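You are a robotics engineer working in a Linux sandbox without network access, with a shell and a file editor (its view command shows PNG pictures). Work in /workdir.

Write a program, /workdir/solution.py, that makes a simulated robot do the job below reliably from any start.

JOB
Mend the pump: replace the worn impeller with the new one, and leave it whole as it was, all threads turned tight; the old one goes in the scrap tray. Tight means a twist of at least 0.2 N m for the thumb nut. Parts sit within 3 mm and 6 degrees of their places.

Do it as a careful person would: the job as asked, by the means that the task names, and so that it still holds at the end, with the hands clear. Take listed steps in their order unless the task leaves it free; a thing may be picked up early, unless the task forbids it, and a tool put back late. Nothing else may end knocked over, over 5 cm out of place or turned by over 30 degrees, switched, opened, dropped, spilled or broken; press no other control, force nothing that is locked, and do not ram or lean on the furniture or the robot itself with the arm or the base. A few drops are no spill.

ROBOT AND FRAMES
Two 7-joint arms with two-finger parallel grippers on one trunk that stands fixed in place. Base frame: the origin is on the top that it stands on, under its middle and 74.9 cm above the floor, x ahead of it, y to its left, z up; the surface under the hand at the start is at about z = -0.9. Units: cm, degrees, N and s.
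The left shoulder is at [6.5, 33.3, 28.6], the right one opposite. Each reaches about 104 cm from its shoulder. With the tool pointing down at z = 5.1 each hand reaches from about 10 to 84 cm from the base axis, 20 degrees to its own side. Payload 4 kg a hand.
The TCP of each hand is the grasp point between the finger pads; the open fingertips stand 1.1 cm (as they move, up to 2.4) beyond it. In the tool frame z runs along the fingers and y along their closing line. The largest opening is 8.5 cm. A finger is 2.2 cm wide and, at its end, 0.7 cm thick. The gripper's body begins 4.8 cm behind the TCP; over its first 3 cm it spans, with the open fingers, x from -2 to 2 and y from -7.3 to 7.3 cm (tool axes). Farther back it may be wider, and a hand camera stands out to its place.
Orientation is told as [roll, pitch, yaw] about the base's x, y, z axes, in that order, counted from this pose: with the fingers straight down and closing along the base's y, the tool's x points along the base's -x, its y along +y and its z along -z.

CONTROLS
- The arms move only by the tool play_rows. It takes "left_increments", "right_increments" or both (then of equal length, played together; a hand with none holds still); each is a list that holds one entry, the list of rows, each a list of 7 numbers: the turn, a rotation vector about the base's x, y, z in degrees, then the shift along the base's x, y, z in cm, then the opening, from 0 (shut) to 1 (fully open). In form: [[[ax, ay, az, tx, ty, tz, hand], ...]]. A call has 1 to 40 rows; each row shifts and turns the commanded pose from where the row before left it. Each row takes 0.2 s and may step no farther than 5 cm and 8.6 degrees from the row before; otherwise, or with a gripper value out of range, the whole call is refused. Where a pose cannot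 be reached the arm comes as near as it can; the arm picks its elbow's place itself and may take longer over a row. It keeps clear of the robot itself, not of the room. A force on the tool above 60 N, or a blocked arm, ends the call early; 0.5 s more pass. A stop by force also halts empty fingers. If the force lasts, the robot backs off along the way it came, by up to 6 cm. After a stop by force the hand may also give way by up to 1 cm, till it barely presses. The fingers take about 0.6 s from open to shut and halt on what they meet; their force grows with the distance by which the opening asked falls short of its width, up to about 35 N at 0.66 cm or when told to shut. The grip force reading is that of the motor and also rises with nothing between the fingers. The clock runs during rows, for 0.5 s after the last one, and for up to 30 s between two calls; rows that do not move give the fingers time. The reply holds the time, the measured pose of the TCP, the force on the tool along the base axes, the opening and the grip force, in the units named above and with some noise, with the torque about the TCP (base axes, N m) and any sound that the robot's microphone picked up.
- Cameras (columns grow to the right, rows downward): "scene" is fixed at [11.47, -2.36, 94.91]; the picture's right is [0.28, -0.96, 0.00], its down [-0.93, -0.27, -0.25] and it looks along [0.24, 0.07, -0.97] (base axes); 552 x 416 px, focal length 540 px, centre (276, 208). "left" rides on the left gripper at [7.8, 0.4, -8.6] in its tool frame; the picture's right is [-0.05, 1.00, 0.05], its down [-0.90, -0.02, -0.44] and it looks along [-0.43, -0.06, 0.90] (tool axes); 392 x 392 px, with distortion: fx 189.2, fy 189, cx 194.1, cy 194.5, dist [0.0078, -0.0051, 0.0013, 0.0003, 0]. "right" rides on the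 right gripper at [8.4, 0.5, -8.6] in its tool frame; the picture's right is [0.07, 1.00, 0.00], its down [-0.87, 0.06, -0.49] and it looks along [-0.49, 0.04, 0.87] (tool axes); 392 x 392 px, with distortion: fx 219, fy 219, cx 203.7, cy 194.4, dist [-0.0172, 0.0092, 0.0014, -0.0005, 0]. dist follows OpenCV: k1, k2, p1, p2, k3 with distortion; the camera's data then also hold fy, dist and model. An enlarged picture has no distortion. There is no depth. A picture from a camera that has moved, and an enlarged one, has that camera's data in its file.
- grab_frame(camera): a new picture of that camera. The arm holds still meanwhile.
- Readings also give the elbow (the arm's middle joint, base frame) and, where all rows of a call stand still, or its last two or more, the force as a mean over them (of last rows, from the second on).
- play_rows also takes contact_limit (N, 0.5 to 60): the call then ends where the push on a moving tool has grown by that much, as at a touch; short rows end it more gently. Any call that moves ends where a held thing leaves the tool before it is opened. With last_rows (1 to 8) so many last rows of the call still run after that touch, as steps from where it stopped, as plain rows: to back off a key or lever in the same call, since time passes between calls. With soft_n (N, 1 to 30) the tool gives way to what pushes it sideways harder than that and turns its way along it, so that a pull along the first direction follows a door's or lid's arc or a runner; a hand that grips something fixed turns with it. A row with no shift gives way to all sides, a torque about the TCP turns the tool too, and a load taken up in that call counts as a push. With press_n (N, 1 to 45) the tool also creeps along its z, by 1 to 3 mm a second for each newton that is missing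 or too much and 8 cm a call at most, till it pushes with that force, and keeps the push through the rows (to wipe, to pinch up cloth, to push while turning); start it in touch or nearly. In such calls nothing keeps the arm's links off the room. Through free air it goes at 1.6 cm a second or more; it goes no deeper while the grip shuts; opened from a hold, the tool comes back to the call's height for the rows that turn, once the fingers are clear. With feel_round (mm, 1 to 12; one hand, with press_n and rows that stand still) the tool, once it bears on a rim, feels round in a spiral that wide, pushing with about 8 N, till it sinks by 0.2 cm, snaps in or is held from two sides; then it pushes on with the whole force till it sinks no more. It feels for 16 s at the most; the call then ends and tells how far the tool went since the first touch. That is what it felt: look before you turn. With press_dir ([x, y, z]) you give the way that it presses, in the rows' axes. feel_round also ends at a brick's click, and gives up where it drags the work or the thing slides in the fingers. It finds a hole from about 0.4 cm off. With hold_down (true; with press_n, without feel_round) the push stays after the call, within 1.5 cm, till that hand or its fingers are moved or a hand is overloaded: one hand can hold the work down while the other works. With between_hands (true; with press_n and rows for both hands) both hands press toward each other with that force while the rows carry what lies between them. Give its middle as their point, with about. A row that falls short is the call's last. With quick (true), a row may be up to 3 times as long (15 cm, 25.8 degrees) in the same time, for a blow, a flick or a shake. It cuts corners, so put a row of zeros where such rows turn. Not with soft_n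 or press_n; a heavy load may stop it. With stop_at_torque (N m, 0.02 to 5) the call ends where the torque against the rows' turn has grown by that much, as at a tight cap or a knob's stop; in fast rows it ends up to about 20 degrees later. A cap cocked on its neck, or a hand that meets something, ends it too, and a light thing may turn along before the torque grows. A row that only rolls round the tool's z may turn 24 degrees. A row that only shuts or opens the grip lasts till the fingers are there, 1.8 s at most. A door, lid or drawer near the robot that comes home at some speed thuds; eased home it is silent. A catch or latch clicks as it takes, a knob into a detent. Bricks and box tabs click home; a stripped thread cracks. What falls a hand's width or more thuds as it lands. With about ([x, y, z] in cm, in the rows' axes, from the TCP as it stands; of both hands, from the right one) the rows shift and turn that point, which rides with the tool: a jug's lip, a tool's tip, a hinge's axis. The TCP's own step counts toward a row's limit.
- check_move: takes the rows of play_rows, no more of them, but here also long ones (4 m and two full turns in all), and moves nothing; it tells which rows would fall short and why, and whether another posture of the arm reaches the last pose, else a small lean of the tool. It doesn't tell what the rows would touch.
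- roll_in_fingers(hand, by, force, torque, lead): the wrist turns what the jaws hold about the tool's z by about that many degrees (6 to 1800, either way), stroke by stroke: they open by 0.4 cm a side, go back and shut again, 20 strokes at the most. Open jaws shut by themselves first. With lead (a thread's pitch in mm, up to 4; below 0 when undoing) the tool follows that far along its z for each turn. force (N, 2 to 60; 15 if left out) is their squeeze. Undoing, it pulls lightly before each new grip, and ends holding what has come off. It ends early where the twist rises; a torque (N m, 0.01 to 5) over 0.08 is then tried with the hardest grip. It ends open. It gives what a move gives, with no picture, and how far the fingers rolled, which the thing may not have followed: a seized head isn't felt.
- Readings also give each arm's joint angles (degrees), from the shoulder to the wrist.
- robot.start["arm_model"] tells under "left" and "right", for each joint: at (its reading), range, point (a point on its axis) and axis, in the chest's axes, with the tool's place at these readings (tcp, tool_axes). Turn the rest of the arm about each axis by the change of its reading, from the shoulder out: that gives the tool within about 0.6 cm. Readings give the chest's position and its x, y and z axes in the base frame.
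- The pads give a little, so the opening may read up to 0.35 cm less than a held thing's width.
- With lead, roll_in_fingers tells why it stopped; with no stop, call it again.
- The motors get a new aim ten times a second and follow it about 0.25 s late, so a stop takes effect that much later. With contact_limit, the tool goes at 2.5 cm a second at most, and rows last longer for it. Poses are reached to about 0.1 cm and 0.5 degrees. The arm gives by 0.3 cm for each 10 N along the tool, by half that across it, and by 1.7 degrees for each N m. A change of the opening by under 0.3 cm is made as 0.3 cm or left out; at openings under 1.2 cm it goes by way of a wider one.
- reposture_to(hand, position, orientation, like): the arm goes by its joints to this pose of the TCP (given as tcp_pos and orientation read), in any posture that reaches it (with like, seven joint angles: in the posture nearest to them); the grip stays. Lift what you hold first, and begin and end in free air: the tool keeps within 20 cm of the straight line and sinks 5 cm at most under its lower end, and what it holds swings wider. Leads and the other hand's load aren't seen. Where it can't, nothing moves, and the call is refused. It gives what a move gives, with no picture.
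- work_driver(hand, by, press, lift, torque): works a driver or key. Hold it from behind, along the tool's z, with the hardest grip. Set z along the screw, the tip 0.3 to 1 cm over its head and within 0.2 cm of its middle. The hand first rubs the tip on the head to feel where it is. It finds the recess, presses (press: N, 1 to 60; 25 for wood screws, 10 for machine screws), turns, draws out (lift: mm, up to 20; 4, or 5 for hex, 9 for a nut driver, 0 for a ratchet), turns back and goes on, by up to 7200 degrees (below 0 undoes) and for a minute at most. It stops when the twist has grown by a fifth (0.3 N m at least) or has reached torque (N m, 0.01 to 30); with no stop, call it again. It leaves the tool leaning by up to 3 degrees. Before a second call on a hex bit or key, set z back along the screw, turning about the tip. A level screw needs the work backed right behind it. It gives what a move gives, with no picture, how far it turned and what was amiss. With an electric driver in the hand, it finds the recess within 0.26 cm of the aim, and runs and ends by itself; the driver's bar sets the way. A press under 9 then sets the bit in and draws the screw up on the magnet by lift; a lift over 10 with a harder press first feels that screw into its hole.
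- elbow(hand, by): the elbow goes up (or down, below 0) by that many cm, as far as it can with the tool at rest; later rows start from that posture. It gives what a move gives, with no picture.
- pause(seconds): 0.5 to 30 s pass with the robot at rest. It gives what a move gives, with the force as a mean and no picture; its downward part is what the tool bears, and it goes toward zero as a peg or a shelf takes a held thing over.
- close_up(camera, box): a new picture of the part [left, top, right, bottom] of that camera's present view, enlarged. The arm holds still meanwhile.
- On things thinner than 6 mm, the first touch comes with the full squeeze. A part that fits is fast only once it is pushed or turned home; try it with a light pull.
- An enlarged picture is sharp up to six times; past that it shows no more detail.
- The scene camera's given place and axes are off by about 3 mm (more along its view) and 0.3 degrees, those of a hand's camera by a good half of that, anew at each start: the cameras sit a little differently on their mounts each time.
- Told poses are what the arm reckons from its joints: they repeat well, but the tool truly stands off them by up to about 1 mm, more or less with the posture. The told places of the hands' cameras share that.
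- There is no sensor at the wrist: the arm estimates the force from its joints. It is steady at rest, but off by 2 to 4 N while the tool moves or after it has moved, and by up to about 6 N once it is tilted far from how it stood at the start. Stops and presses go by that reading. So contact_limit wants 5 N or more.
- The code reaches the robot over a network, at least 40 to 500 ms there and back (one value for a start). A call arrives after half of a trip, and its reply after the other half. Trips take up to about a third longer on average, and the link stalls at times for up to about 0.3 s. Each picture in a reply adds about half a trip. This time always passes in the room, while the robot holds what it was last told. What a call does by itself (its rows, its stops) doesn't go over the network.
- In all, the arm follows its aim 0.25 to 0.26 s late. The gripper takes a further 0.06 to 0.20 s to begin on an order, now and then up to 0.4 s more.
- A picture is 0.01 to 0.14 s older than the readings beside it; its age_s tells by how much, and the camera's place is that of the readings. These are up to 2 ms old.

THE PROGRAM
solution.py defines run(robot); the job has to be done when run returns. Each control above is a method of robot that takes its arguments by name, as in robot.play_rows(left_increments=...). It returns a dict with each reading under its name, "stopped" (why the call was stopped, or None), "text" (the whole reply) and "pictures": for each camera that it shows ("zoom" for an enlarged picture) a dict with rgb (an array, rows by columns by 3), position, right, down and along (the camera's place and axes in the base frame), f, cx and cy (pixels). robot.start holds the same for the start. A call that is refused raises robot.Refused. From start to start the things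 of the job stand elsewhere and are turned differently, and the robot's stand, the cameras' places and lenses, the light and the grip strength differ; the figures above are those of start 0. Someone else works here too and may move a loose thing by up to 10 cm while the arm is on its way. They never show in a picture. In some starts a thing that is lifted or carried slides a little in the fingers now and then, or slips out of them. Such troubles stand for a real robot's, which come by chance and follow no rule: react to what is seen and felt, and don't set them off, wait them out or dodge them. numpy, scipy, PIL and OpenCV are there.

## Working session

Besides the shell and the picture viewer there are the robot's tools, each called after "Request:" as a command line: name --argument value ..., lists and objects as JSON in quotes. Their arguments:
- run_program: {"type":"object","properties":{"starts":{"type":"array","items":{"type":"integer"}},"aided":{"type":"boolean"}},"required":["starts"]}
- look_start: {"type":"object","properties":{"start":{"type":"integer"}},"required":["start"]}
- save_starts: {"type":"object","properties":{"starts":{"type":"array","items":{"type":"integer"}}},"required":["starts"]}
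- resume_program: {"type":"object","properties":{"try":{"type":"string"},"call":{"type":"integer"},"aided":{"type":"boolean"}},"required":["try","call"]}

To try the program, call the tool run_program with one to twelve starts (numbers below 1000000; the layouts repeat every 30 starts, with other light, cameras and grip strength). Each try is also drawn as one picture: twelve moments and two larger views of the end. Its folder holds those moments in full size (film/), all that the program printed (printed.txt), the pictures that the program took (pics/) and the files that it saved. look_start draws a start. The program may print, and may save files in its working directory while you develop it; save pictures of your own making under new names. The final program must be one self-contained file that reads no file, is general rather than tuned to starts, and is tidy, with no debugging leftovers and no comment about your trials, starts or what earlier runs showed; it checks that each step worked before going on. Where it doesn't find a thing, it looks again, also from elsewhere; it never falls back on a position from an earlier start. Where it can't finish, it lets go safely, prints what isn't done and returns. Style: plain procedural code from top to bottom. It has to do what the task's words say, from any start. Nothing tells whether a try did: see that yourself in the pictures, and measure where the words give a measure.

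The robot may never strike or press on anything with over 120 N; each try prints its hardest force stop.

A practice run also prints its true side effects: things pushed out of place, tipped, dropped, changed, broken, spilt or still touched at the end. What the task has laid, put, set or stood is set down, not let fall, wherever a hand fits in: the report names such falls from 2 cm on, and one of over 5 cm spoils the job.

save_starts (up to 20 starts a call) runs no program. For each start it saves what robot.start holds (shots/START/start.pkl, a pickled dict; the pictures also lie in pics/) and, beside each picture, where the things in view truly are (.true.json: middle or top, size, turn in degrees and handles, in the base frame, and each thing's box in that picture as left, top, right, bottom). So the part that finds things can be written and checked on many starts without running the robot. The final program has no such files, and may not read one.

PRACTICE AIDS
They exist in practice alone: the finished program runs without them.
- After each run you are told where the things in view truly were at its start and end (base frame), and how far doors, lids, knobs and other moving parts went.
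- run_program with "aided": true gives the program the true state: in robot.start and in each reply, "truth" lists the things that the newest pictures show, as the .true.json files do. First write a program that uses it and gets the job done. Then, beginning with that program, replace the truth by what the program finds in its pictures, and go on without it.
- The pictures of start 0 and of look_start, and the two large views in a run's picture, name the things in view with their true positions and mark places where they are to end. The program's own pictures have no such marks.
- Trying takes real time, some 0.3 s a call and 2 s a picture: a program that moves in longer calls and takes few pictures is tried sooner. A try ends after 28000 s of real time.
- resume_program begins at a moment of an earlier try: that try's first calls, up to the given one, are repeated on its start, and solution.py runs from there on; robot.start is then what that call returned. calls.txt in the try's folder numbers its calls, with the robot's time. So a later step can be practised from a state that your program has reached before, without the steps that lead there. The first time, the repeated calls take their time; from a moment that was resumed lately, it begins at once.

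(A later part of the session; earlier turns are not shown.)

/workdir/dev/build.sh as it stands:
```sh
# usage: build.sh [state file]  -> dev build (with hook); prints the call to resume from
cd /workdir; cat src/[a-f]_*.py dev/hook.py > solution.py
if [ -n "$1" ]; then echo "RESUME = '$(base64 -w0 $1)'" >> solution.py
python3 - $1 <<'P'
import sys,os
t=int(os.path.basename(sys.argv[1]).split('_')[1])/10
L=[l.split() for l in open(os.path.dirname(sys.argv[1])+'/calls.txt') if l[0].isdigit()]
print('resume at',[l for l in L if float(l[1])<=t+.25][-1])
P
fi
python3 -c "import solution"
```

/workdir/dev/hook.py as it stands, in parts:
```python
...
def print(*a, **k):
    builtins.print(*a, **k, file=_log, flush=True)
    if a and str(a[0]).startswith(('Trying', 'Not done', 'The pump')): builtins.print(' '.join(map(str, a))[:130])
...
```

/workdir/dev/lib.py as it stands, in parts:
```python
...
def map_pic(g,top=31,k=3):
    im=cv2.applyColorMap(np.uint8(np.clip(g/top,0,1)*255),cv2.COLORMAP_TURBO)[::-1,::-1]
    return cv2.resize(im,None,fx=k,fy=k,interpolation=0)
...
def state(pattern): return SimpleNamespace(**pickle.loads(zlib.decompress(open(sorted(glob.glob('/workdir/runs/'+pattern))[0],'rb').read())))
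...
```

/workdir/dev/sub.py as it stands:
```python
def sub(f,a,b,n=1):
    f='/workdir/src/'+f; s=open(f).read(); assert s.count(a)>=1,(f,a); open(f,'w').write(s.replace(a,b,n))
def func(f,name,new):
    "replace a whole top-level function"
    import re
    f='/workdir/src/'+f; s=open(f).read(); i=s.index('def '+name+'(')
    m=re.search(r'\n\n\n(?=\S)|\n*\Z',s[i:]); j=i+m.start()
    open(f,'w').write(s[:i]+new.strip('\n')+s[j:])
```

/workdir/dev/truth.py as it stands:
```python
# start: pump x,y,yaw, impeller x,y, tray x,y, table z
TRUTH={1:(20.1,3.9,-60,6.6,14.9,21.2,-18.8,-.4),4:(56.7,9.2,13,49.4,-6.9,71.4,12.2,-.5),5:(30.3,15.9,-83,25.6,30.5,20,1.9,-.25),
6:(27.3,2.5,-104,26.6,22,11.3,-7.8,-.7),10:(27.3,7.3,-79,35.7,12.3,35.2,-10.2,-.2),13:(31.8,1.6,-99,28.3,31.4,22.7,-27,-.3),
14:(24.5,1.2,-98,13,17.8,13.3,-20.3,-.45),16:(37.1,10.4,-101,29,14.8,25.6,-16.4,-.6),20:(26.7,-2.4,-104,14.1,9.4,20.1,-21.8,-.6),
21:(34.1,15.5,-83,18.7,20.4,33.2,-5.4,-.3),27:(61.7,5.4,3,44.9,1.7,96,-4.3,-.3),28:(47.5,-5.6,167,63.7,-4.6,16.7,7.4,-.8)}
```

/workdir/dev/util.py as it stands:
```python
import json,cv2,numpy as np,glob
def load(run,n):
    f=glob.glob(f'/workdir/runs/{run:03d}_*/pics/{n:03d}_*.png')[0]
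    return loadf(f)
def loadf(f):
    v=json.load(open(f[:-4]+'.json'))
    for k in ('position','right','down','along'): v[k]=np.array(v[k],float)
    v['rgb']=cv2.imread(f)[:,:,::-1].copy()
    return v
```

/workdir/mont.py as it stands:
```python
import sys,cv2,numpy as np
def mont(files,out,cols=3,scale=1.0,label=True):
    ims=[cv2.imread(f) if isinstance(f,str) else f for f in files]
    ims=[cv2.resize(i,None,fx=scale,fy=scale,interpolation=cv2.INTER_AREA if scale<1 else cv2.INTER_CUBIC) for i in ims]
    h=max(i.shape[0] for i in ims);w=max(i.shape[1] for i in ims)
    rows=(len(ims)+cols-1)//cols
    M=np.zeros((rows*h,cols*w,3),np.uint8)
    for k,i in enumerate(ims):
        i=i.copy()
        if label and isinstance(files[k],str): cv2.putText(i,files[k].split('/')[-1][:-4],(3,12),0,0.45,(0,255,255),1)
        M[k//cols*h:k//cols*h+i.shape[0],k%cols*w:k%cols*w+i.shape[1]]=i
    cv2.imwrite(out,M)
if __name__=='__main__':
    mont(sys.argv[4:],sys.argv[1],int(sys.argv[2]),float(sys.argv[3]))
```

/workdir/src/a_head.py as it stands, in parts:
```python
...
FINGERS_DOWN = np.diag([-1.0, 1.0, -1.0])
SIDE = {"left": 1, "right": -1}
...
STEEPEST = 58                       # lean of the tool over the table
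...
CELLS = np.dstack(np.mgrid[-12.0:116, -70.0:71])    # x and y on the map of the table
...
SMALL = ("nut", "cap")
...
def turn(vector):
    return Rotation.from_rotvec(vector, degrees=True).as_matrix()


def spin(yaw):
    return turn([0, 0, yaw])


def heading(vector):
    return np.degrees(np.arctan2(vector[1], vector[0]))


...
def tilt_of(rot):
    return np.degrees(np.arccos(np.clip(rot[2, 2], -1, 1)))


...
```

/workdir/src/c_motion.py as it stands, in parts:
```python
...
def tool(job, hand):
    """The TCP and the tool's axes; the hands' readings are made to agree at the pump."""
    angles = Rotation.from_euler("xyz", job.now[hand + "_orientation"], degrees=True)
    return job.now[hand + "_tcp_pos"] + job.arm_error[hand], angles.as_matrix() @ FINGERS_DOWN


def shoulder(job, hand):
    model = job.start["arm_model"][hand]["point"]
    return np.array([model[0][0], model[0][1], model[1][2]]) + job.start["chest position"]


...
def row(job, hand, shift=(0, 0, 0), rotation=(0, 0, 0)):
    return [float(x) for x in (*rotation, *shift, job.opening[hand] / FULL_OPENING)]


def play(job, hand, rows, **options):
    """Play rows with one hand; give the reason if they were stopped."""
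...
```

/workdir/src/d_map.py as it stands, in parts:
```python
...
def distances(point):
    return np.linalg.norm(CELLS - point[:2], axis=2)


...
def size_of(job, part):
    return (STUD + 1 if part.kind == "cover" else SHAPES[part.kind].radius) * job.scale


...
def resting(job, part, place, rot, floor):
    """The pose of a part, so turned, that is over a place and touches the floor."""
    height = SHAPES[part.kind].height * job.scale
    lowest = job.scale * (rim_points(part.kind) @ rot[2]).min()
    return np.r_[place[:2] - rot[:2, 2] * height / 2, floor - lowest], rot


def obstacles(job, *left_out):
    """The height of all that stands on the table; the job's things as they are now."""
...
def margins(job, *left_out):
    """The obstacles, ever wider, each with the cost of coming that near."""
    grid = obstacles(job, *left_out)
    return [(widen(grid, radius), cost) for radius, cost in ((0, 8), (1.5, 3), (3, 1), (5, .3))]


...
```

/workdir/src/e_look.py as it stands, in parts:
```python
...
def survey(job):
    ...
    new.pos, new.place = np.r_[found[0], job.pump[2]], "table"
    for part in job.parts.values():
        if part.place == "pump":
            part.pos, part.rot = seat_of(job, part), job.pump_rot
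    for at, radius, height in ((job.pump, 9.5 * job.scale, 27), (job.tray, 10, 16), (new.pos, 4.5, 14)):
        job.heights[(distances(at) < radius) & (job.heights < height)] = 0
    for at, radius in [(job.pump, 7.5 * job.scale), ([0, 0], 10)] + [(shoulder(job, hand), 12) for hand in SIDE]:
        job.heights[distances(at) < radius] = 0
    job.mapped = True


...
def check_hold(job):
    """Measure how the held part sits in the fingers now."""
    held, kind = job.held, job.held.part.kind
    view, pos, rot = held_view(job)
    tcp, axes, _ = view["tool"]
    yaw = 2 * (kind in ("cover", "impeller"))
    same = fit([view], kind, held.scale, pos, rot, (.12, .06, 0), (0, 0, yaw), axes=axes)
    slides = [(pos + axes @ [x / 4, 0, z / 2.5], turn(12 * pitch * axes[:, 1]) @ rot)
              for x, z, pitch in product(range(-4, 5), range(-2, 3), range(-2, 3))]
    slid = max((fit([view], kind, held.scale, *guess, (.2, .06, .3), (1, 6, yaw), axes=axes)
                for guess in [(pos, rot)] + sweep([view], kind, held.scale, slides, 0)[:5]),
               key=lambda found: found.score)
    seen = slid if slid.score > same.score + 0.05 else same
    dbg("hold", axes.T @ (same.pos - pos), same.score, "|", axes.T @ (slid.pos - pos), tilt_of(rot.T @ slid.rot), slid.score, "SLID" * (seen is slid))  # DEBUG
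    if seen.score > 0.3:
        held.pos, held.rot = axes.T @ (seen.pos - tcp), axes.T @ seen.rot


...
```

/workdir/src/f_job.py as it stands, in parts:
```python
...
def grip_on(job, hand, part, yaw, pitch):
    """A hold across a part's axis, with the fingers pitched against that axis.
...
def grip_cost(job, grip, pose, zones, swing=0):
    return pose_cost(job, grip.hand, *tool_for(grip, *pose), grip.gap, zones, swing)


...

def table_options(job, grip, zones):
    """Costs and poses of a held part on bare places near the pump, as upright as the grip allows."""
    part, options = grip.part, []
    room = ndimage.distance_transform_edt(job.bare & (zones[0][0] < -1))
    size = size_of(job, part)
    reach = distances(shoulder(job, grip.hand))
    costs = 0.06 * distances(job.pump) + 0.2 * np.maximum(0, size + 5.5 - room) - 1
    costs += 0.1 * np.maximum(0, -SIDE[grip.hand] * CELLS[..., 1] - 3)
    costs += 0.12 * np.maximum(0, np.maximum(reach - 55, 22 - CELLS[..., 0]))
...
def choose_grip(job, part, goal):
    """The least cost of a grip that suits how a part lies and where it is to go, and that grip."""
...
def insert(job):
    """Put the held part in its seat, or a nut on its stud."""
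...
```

```bash
cd /workdir && for k in 72 84; do echo == $k; sed 's/cand [^;]*; //g' runs/029_start$k/log.txt | tail -n +8 | cut -c1-330 | head -22; done
```

```text
== 72
cover > table left (5.02) 0.00 t 486; look pump (-0.01 -0.01) 0.84; learn (0.00 -0.01 -0.01) 1.00 0.73; hold (-0.01 -0.03 0.00) 0.90 | (-0.02 -0.02 0.01) 0.18 0.90 ; rests 0.02; top 0.00; look table (0.02 0.00) 1.05; 
ring > table left (5.01) 0.00 t 528; look pump (0.02 0.01) 1.05; learn (-0.01 -0.06 -0.00) 1.00 0.99; hold (-0.03 -0.02 -0.00) 1.09 | (-0.01 -0.02 -0.03) 0.18 1.13 ; rests -0.07; look table (0.08 -0.03) 1.20; 
cap > table left (5.01) 0.00 t 567; look pump (-0.00 0.01) 1.05; learn (0.06 -0.01 -0.00) 1.00 1.03; hold (0.01 0.01 -0.00) 0.84 | (-0.01 0.03 0.05) 0.79 0.88 ; rests 0.00; 
tile (34.98 28.83 0.90) 0.79; 
found table (34.91 28.60 -0.18) 0.33 0.92; 
worn impeller > tray left (5.07 0.38) 0.00 t 628; look pump (-0.01 0.03) 0.73; learn (0.02 -0.03 -0.01) 0.99 0.58; tray (23.60 -13.90) (23.90 -13.70); hold (-0.07 -0.02 0.00) 0.67 | (-0.06 -0.01 -0.07) 1.18 0.76 SLID; rests -0.01; look lost (0.01 -0.06) 1.02; 
new impeller > pump right (6.83 1.83) 0.00 t 680; look table (-0.12 0.01) 1.01; learn (0.09 0.01 -0.02) 0.99 0.85; hold (-0.05 0.02 0.00) 0.77 | (-0.00 0.01 -0.12) 0.95 0.86 SLID; enter 2.96 of 3.34; seated 0.25  -0.80; top 0.03; look pump (0.01 -0.04) 0.80; 
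cap > pump left (7.86 7.42) 0.00 t 740; look table (-0.03 -0.00) 1.11; Trying to fit the cap: the fingers met something on their way to the cap.

tile (34.88 28.60 0.90) 0.81; 
found table (34.88 28.58 -0.31) 1.67 0.76; 
cap > pump left (9.62 8.51) 0.00 t 780; look table (-0.05 -0.00) 0.85; learn (-0.05 -0.01 0.01) 1.02 1.04; hold (-0.08 -0.05 0.00) 0.77 | (-0.06 -0.05 0.01) 1.58 0.84 SLID; enter 0.44 of 0.90; seated -0.26 snap 1.80; top -0.00; look pump (0.01 -0.02) 0.97; 
ring > pump left (5.05 0.05) 0.00 t 824; look table (-0.02 -0.01) 1.15; learn (0.03 -0.03 -0.01) 0.99 1.18; hold (-0.17 -0.11 -0.00) 0.56 | (-0.00 -0.04 -0.22) 0.21 1.07 SLID; enter 0.05 of 0.69; seated 0.05  0.60; top -0.06; look pump (-0.05 0.05) 1.15; 
cover > pump left (5.02 0.02) 0.00 t 863; look table (0.00 0.34) 0.09; Trying to fit the cover: the cover isn't where it was.

tile (50.07 29.05 0.90) 0.29; 
tile (38.07 29.05 0.90) 1.01; 
found table (41.40 27.67 -0.16) 0.16 1.03; 
cover > table left (8.67 16.49) 38.00 t 902; look table (0.02 -0.09) 0.87; learn (0.02 -0.00 -0.00) 1.00 0.76; hold (0.00 -0.00 -0.00) 0.75 | (0.02 -0.00 -0.01) 0.24 0.76 ; rests -0.03; top 0.02; look table (0.02 0.05) 1.10; 
cover > pump left (5.29 0.22) 0.00 t 944; look table (-0.01 0.01) 1.08; learn (-0.11 -0.03 -0.01) 1.00 0.90; hold (-0.07 -0.03 0.00) 0.52 | (0.04 -0.00 -0.20) 0.12 0.79 SLID; enter 0.04 of 1.64; seated 0.04  1.20; top -0.02; look pump (-0.01 0.06) 0.83; 
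second nut > pump left (6.72 1.78) 0.00 t 983; look table (-0.02 -0.00) 0.94; learn (0.10 -0.02 -0.01) 0.99 0.90; hold (-0.01 -0.04 0.00) 0.94 | (-0.06 -0.07 0.08) 0.81 0.99 SLID; enter 0.60 of 1.11; seated 0.60  1.20; look pump (0.01 0.00) 1.02; ....!tighten None 96.00; ......!tighten None 96.00; .!tighten None 96.00; ........!
first nut > pump right (5.38 0.50) 0.00 t 1265; look table (0.05 -0.02) 1.07; learn (0.07 -0.04 -0.01) 0.99 1.01; hold (-0.07 -0.02 0.00) 0.93 | (-0.07 -0.04 0.01) 0.85 0.96 ; enter 1.23 of 1.11; feel 0.67; seated 0.67  -1.20; look pump (-0.02 -0.00) 1.00; .......................!tighten the twist at 2.00; tighten the twist at 1
== 84
cover > table right (5.02) 0.00 t 526; look pump (-0.02 0.02) 0.84; learn (-0.06 -0.01 0.01) 1.00 0.76; hold (0.04 0.02 0.00) 0.96 | (0.03 0.01 0.04) 0.27 0.99 ; rests 0.05; top 0.06; look table (0.02 -0.05) 1.21; 
ring > table right (5.04) 0.00 t 574; look pump (-0.04 0.00) 1.11; learn (-0.00 0.05 0.01) 1.01 1.01; hold (-0.03 0.05 0.00) 1.04 | (-0.05 0.04 0.01) 0.80 1.11 SLID; rests -0.01; look table (-0.04 0.02) 1.22; 
cap > table right (5.17) 0.00 t 613; look pump (0.01 0.03) 1.01; learn (0.03 0.00 0.01) 1.01 1.01; hold (-0.01 0.04 0.00) 0.88 | (-0.01 0.04 -0.01) 0.33 0.89 ; rests 0.03; look table (-0.01 -0.04) 1.14; 
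worn impeller > table right (5.17 6.14) 0.00 t 646; look pump (-0.03 -0.02) 0.79; learn (0.02 0.01 -0.00) 1.00 0.71; hold (0.05 0.03 -0.00) 0.88 | (0.07 0.03 -0.06) 0.46 0.93 ; rests 0.07; look table (-0.01 -0.08) 1.00; 
worn impeller > tray right (5.90 1.76) 0.00 t 691; look table (-0.00 0.01) 0.97; learn (-0.04 0.03 0.01) 1.01 0.81; tray (46.70 -18.50) (46.50 -18.50); hold (0.01 0.02 -0.00) 0.92 | (0.01 0.01 -0.02) 0.60 0.95 ; rests -0.01; look lost (0.16 -0.01) 0.90; 
new impeller > pump right (6.48 1.48) 0.00 t 733; Trying to fit the new impeller: the right arm fell short.

new impeller > pump right (6.48 1.48) 0.00 t 747; look table (-0.03 0.39) 1.03; learn (0.07 0.01 0.00) 1.00 0.93; hold (-0.03 0.02 0.00) 0.87 | (0.00 0.01 -0.10) 0.87 0.92 SLID; enter 2.90 of 3.16; seated 0.16  1.10; top 0.06; look pump (-0.03 0.04) 0.89; 
cap > pump right (5.98 1.01) 0.00 t 799; look table (-0.02 -0.02) 1.14; Trying to fit the cap: the fingers didn't get the cap.

tile (31.94 -14.99 0.08) 0.86; 
found table (35.92 -20.58 -1.04) 1.03 0.74; 
cap > table left (9.64 10.31) 20.00 t 848; look table (0.23 0.00) 0.90; learn (0.04 0.02 0.01) 1.01 0.81; hold (-0.06 0.01 0.00) 0.87 | (-0.06 -0.00 0.02) 1.07 0.97 SLID; rests -0.06; look table (0.06 -0.17) 0.98; 
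cap > pump left (6.44 0.53) 0.00 t 895; look table (-0.00 0.02) 1.05; learn (0.08 -0.01 0.00) 1.00 0.89; hold (0.01 -0.01 -0.00) 0.88 | (-0.05 -0.01 0.07) 0.18 0.93 SLID; enter 0.08 of 0.85; seated -0.06 snap 1.00; top 0.03; look pump (-0.02 -0.02) 0.90; 
ring > pump right (5.47 0.47) 0.00 t 945; look table (-0.01 -0.01) 1.19; learn (0.04 -0.00 0.00) 1.00 1.12; hold (-0.01 -0.01 -0.00) 1.08 | (-0.02 -0.02 0.01) 0.69 1.12 ; enter 0.07 of 0.65; seated 0.07  1.70; top -0.01; look pump (0.01 -0.09) 1.14; 
cover > pump right (5.14 0.15) 0.00 t 1004; look table (0.03 0.03) 1.20; learn (0.01 -0.01 0.01) 1.00 0.99; hold (-0.03 -0.01 0.00) 0.78 | (0.03 -0.03 -0.08) 0.38 0.91 SLID; enter 0.46 of 1.56; feel 0.01; seated 0.01  -0.60; top 0.01; look pump (-0.02 0.02) 0.89; 
second nut > pump right (5.88 0.99) 0.00 t 1055; look table (-0.01 -0.01) 1.01; learn (-0.04 0.04 0.00) 1.00 0.93; hold (0.03 0.01 -0.00) 0.97 | (0.02 0.02 0.04) 0.83 1.03 SLID; enter 0.52 of 1.05; seated 0.52  1.30; look pump (0.03 -0.01) 0.88; ........!tighten None 96.00; ...!tighten None 96.00; ......!tighten None 96.00; !tig
first nut > pump left (5.44 0.50) 0.00 t 1371; look table (0.00 0.00) 0.92; learn (0.05 -0.02 -0.01) 0.99 0.96; hold (0.04 0.02 0.00) 0.89 | (-0.03 0.02 0.07) 0.38 0.90 ; enter 0.57 of 1.05; seated 0.57  -1.40; look pump (0.02 -0.02) 0.91; .....!tighten None 96.00; ....!tighten None 96.00; .!tighten None 96.00; ....!tighten None
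```

```bash
cd /workdir && awk '$2>730 && $2<752' runs/029_start84/calls.txt | cut -c1-260; echo; awk '$2>738 && $2<762' runs/029_start72/calls.txt | cut -c1-220; cat > /tmp/a.py <<'E'
exec(open('/workdir/dev/lib.py').read())
ims=[]
for k in (72,80,84):
    job=state(f'029_start{k}/state_*put_on_cap*')
    g=obstacles(job); im=map_pic(g,k=4)[::1]
    ims.append(im[160:,60:-60])
for k in (72,80,84):
    ims.append(cv2.resize(cv2.imread(sorted(glob.glob(f'runs/029_start{k}/pics/*scene.png'))[1]),(440,332)))
mont(ims,'/tmp/a.png',3,1)
E
python3 /tmp/a.py
```

```text
365 731.2 s play_rows
366 731.6 s close_up
367 733.9 s play_rows
368 734.3 s grab_frame
369 734.9 s grab_frame
370 737.8 s play_rows
371 739.3 s elbow
372 741.2 s play_rows
373 742.9 s play_rows
374 747.0 s play_rows
375 748.4 s play_rows

395 739.1 s play_rows
396 740.4 s play_rows
397 740.5 s close_up
398 745.1 s play_rows
399 745.3 s close_up
400 749.4 s play_rows
401 750.6 s play_rows
402 751.8 s play_rows
403 755.6 s play_rows
404 759.3 s play_rows
405 759.4 s close_up
```

View /tmp/a.png

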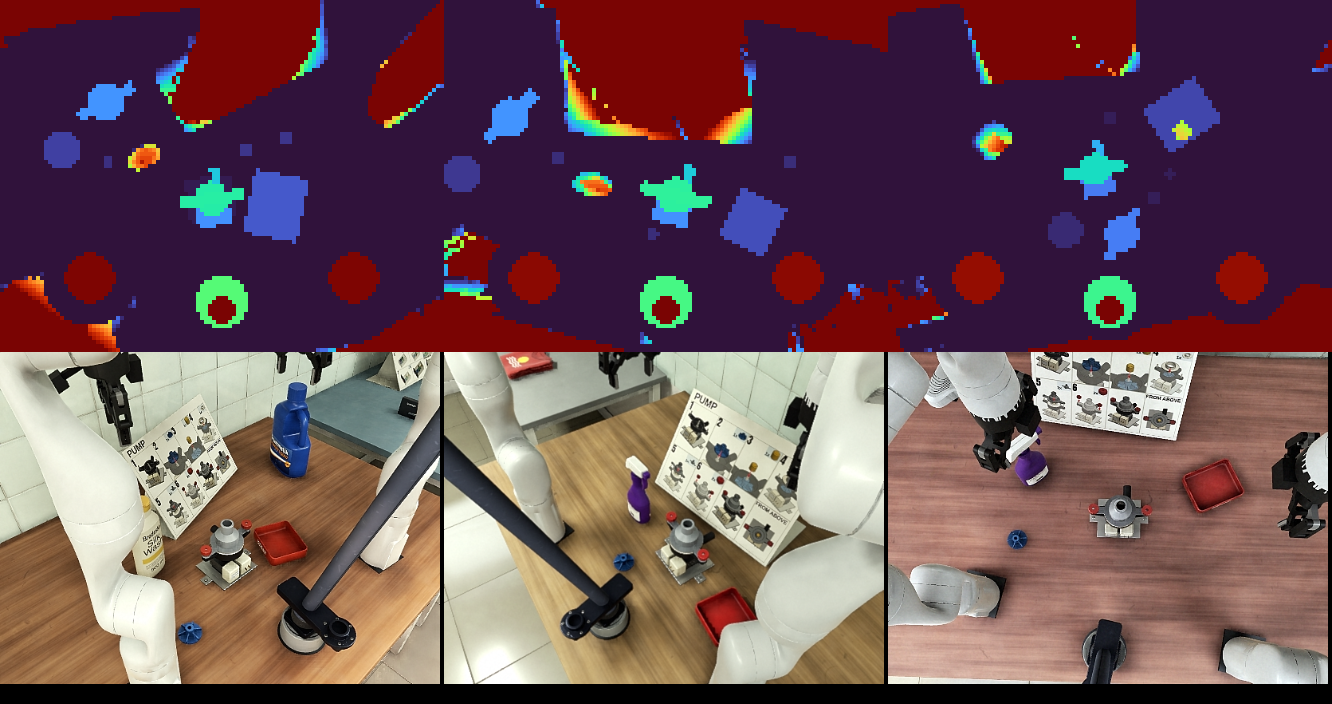

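```bash
cd /workdir && cat > /tmp/e.py <<'E'
import sys; sys.path.insert(0,'/workdir/dev')
from sub import *
func('f_job.py','table_options','''
def free_places(job, hand, size, grid):
    """Costs and places on the bare table for a thing of this size, clear of all that is tall."""
    room = ndimage.distance_transform_edt(job.bare & (grid < -1))
    headroom = ndimage.distance_transform_edt(grid < 9)
    reach = distances(shoulder(job, hand))
    costs = 0.05 * distances(job.pump) + 0.2 * np.maximum(0, size + 5.5 - room) - 1.3
    costs += 0.16 * np.maximum(0, 14 - headroom)
    costs += 0.1 * np.maximum(0, -SIDE[hand] * CELLS[..., 1] - 3)
    costs += 0.12 * np.maximum(0, np.maximum(abs(reach - 44) - 11, 22 - CELLS[..., 0]))
    costs[(room < size + 2.5) | (reach < 29) | (reach > 68) | (job.inside < size + 6)] = np.inf
    costs[CELLS[..., 0] < 12] = np.inf
    places = []
    while len(places) < 16 and np.isfinite(costs.min()):
        places.append((costs.min(), CELLS[np.unravel_index(costs.argmin(), costs.shape)]))
        costs[distances(places[-1][1]) < 5] = np.inf
    return places


def righting_cost(job, hand, part, pose, zones):
    """The cost of taking a part that lies on its side so that it can be stood up."""
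    grips = [grip_on(job, hand, part, heading(pose[1][2]) + yaw, pitch)
             for yaw, pitch in ((0, 52), (180, -52))]
    return min(grip_cost(job, grip, pose, zones) for grip in grips)


def table_options(job, grip, zones):
    """Costs and poses of a held part on free places, as upright as the grip allows."""
    part, options = grip.part, []
    places = free_places(job, grip.hand, size_of(job, part), zones[0][0])
    for tilt in (0, 15, 90) if part.kind in SMALL else (0, 20, 40, 60, 80):
        for sign, yaw in product({tilt, -tilt}, range(0, 360, 30)):
            rot = spin(yaw) @ turn(sign * grip.rot[1])
            axes = rot @ grip.rot.T
            if tilt_of(axes @ FINGERS_DOWN) > STEEPEST:
                continue
            pos = resting(job, part, np.zeros(2), rot, job.pump[2])[0]
            effort = tilt / 15 + 0.15 * np.linalg.norm(axes - tool(job, grip.hand)[1])
            for cost, place in places:
                pose = pos + np.r_[place, 0], rot
                cost += effort + grip_cost(job, grip, pose, zones)
                if tilt == 90 and cost < 20:
                    cost += 5 + righting_cost(job, grip.hand, part, pose, zones)
                options.append((cost, *pose))
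        if any(option[0] < 8 for option in options):
            break
    return options
''')
sub('e_look.py','product(range(-4, 5), range(-2, 3), range(-2, 3))','product(range(-4, 5), range(-1, 5), range(-2, 3))')
sub('e_look.py','''    job.mapped = True''','''    job.heights[job.tray_cells] = 0
    job.mapped = True''')
E
python3 /tmp/e.py; cat >> dev/hook.py <<'E'
DROP = 0
_follow = follow
_dropped = set()
def follow(job, hand, poses):
    import sys
    held = job.held
    if DROP and held and held.hand == hand and sys._getframe(1).f_code.co_name == 'travel' and len(poses) > 6:
        key = (held.part.name, job.parts['worn impeller'].place == 'tray')
        rng = np.random.default_rng(int(job.now['t'] * 10))
        if key not in _dropped:
            _dropped.add(key)
            if rng.random() < (DROP if not isinstance(DROP, dict) else DROP.get(held.part.kind, 0)):
                length = np.cumsum([0] + [np.linalg.norm(a[0] - b[0]) for a, b in zip(poses, poses[1:])])
                at = rng.uniform(.05, .95) * length[-1]
                k = int(np.searchsorted(length, at)); w = (at - length[k - 1]) / (length[k] - length[k - 1])
                _follow(job, hand, poses[:k] + [(poses[k - 1][0] * (1 - w) + poses[k][0] * w, poses[k - 1][1])])
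                print('\nDROP', held.part.name, np.round(tool(job, hand)[0]), int(job.now['t']))
                d = rng.normal(size=3) * (.8, .8, 0); r = rng.normal(size=3) * 2.5
                job.opening[hand] = min(8.5, held.width + 2.5)
                rows = [row(job, hand, d.clip(-1.5, 1.5) * s, r.clip(-4, 4) * s) for s in (.5, 1, .5, 0, -1, -1)]
                job.opening[hand] = 0
                play(job, hand, rows + [row(job, hand)] * 3)
    return _follow(job, hand, poses)
E
cat > /tmp/a.py <<'E'
exec(open('/workdir/dev/lib.py').read())
job=state('029_start80/state_*put_on_secondnut*'); job.now=job.start
for name,tilts in (('second nut',(180,90)),('cap',(180,90)),('ring',(180,)),('cover',(115,180)),('new impeller',(145,180))):
  part=job.parts[name]; was=(part.pos,part.rot,part.place)
  for tilt in tilts:
    for yaw in (0,120,240)[:1 if tilt==180 else 3]:
        part.pos,part.rot=resting(job,part,np.array([33.,-33]) if name=='cover' else np.array([39.9,28.]),spin(yaw)@turn([tilt,0,0]),job.pump[2]); part.place='astray'
        t=time.time(); c,g=choose_grip(job,part,'table'); t=time.time()-t
        if g is None: print(name,tilt,yaw,'none'); continue
        o=min(table_options(job,g,margins(job,name)),key=lambda o:o[0])
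        print(name,tilt,yaw,round(c,1),g.hand,'pitch',round(tilt_of(g.rot@FINGERS_DOWN)),'->',round(o[0],1),o[1].round(),round(tilt_of(o[2])),f'{t:.0f}s')
  part.pos,part.rot,part.place=was
E
python3 /tmp/a.py
```

```text
second nut 180 0 18.2 left pitch 128 -> 13.0 [55. 39.  1.] 90 2s
second nut 90 0 17.8 left pitch 110 -> 12.4 [38. 40.  1.] 90 2s
second nut 90 120 8.8 left pitch 52 -> 1.5 [49. 38. -1.] 0 0s
second nut 90 240 6.8 left pitch 65 -> 2.0 [39. 36. -0.] 15 1s
cap 180 0 22.1 left pitch 128 -> 13.0 [55. 39.  0.] 90 1s
cap 90 0 22.3 left pitch 110 -> 12.4 [38. 40.  0.] 90 2s
cap 90 120 11.9 left pitch 52 -> 1.5 [44. 38. -1.] 0 1s
cap 90 240 11.6 right pitch 65 -> 1.8 [ 42. -35.  -0.] 15 0s
ring 180 0 17.3 left pitch 128 -> 6.8 [48. 39.  4.] 80 1s
cover 115 0 6.5 right pitch 65 -> 2.5 [ 49. -36.   1.] 20 0s
cover 115 120 13.1 right pitch 80 -> 3.8 [ 49. -36.   2.] 40 0s
cover 115 240 12.0 left pitch 65 -> 2.6 [45. 40.  1.] 20 0s
cover 180 0 none
new impeller 145 0 19.9 right pitch 128 -> 6.2 [ 44. -36.   2.] 80 0s
new impeller 145 120 16.8 left pitch 95 -> 5.1 [39. 37.  2.] 60 0s
new impeller 145 240 10.5 left pitch 95 -> 5.1 [39. 37.  2.] 60 1s
new impeller 180 0 16.3 left pitch 128 -> 6.8 [39. 37.  2.] 80 1s
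```

```bash
cd /workdir; sh dev/build.sh && echo "DROP = 0.6" >> solution.py && python3 -c "import solution"
```

```text
(no output)
```

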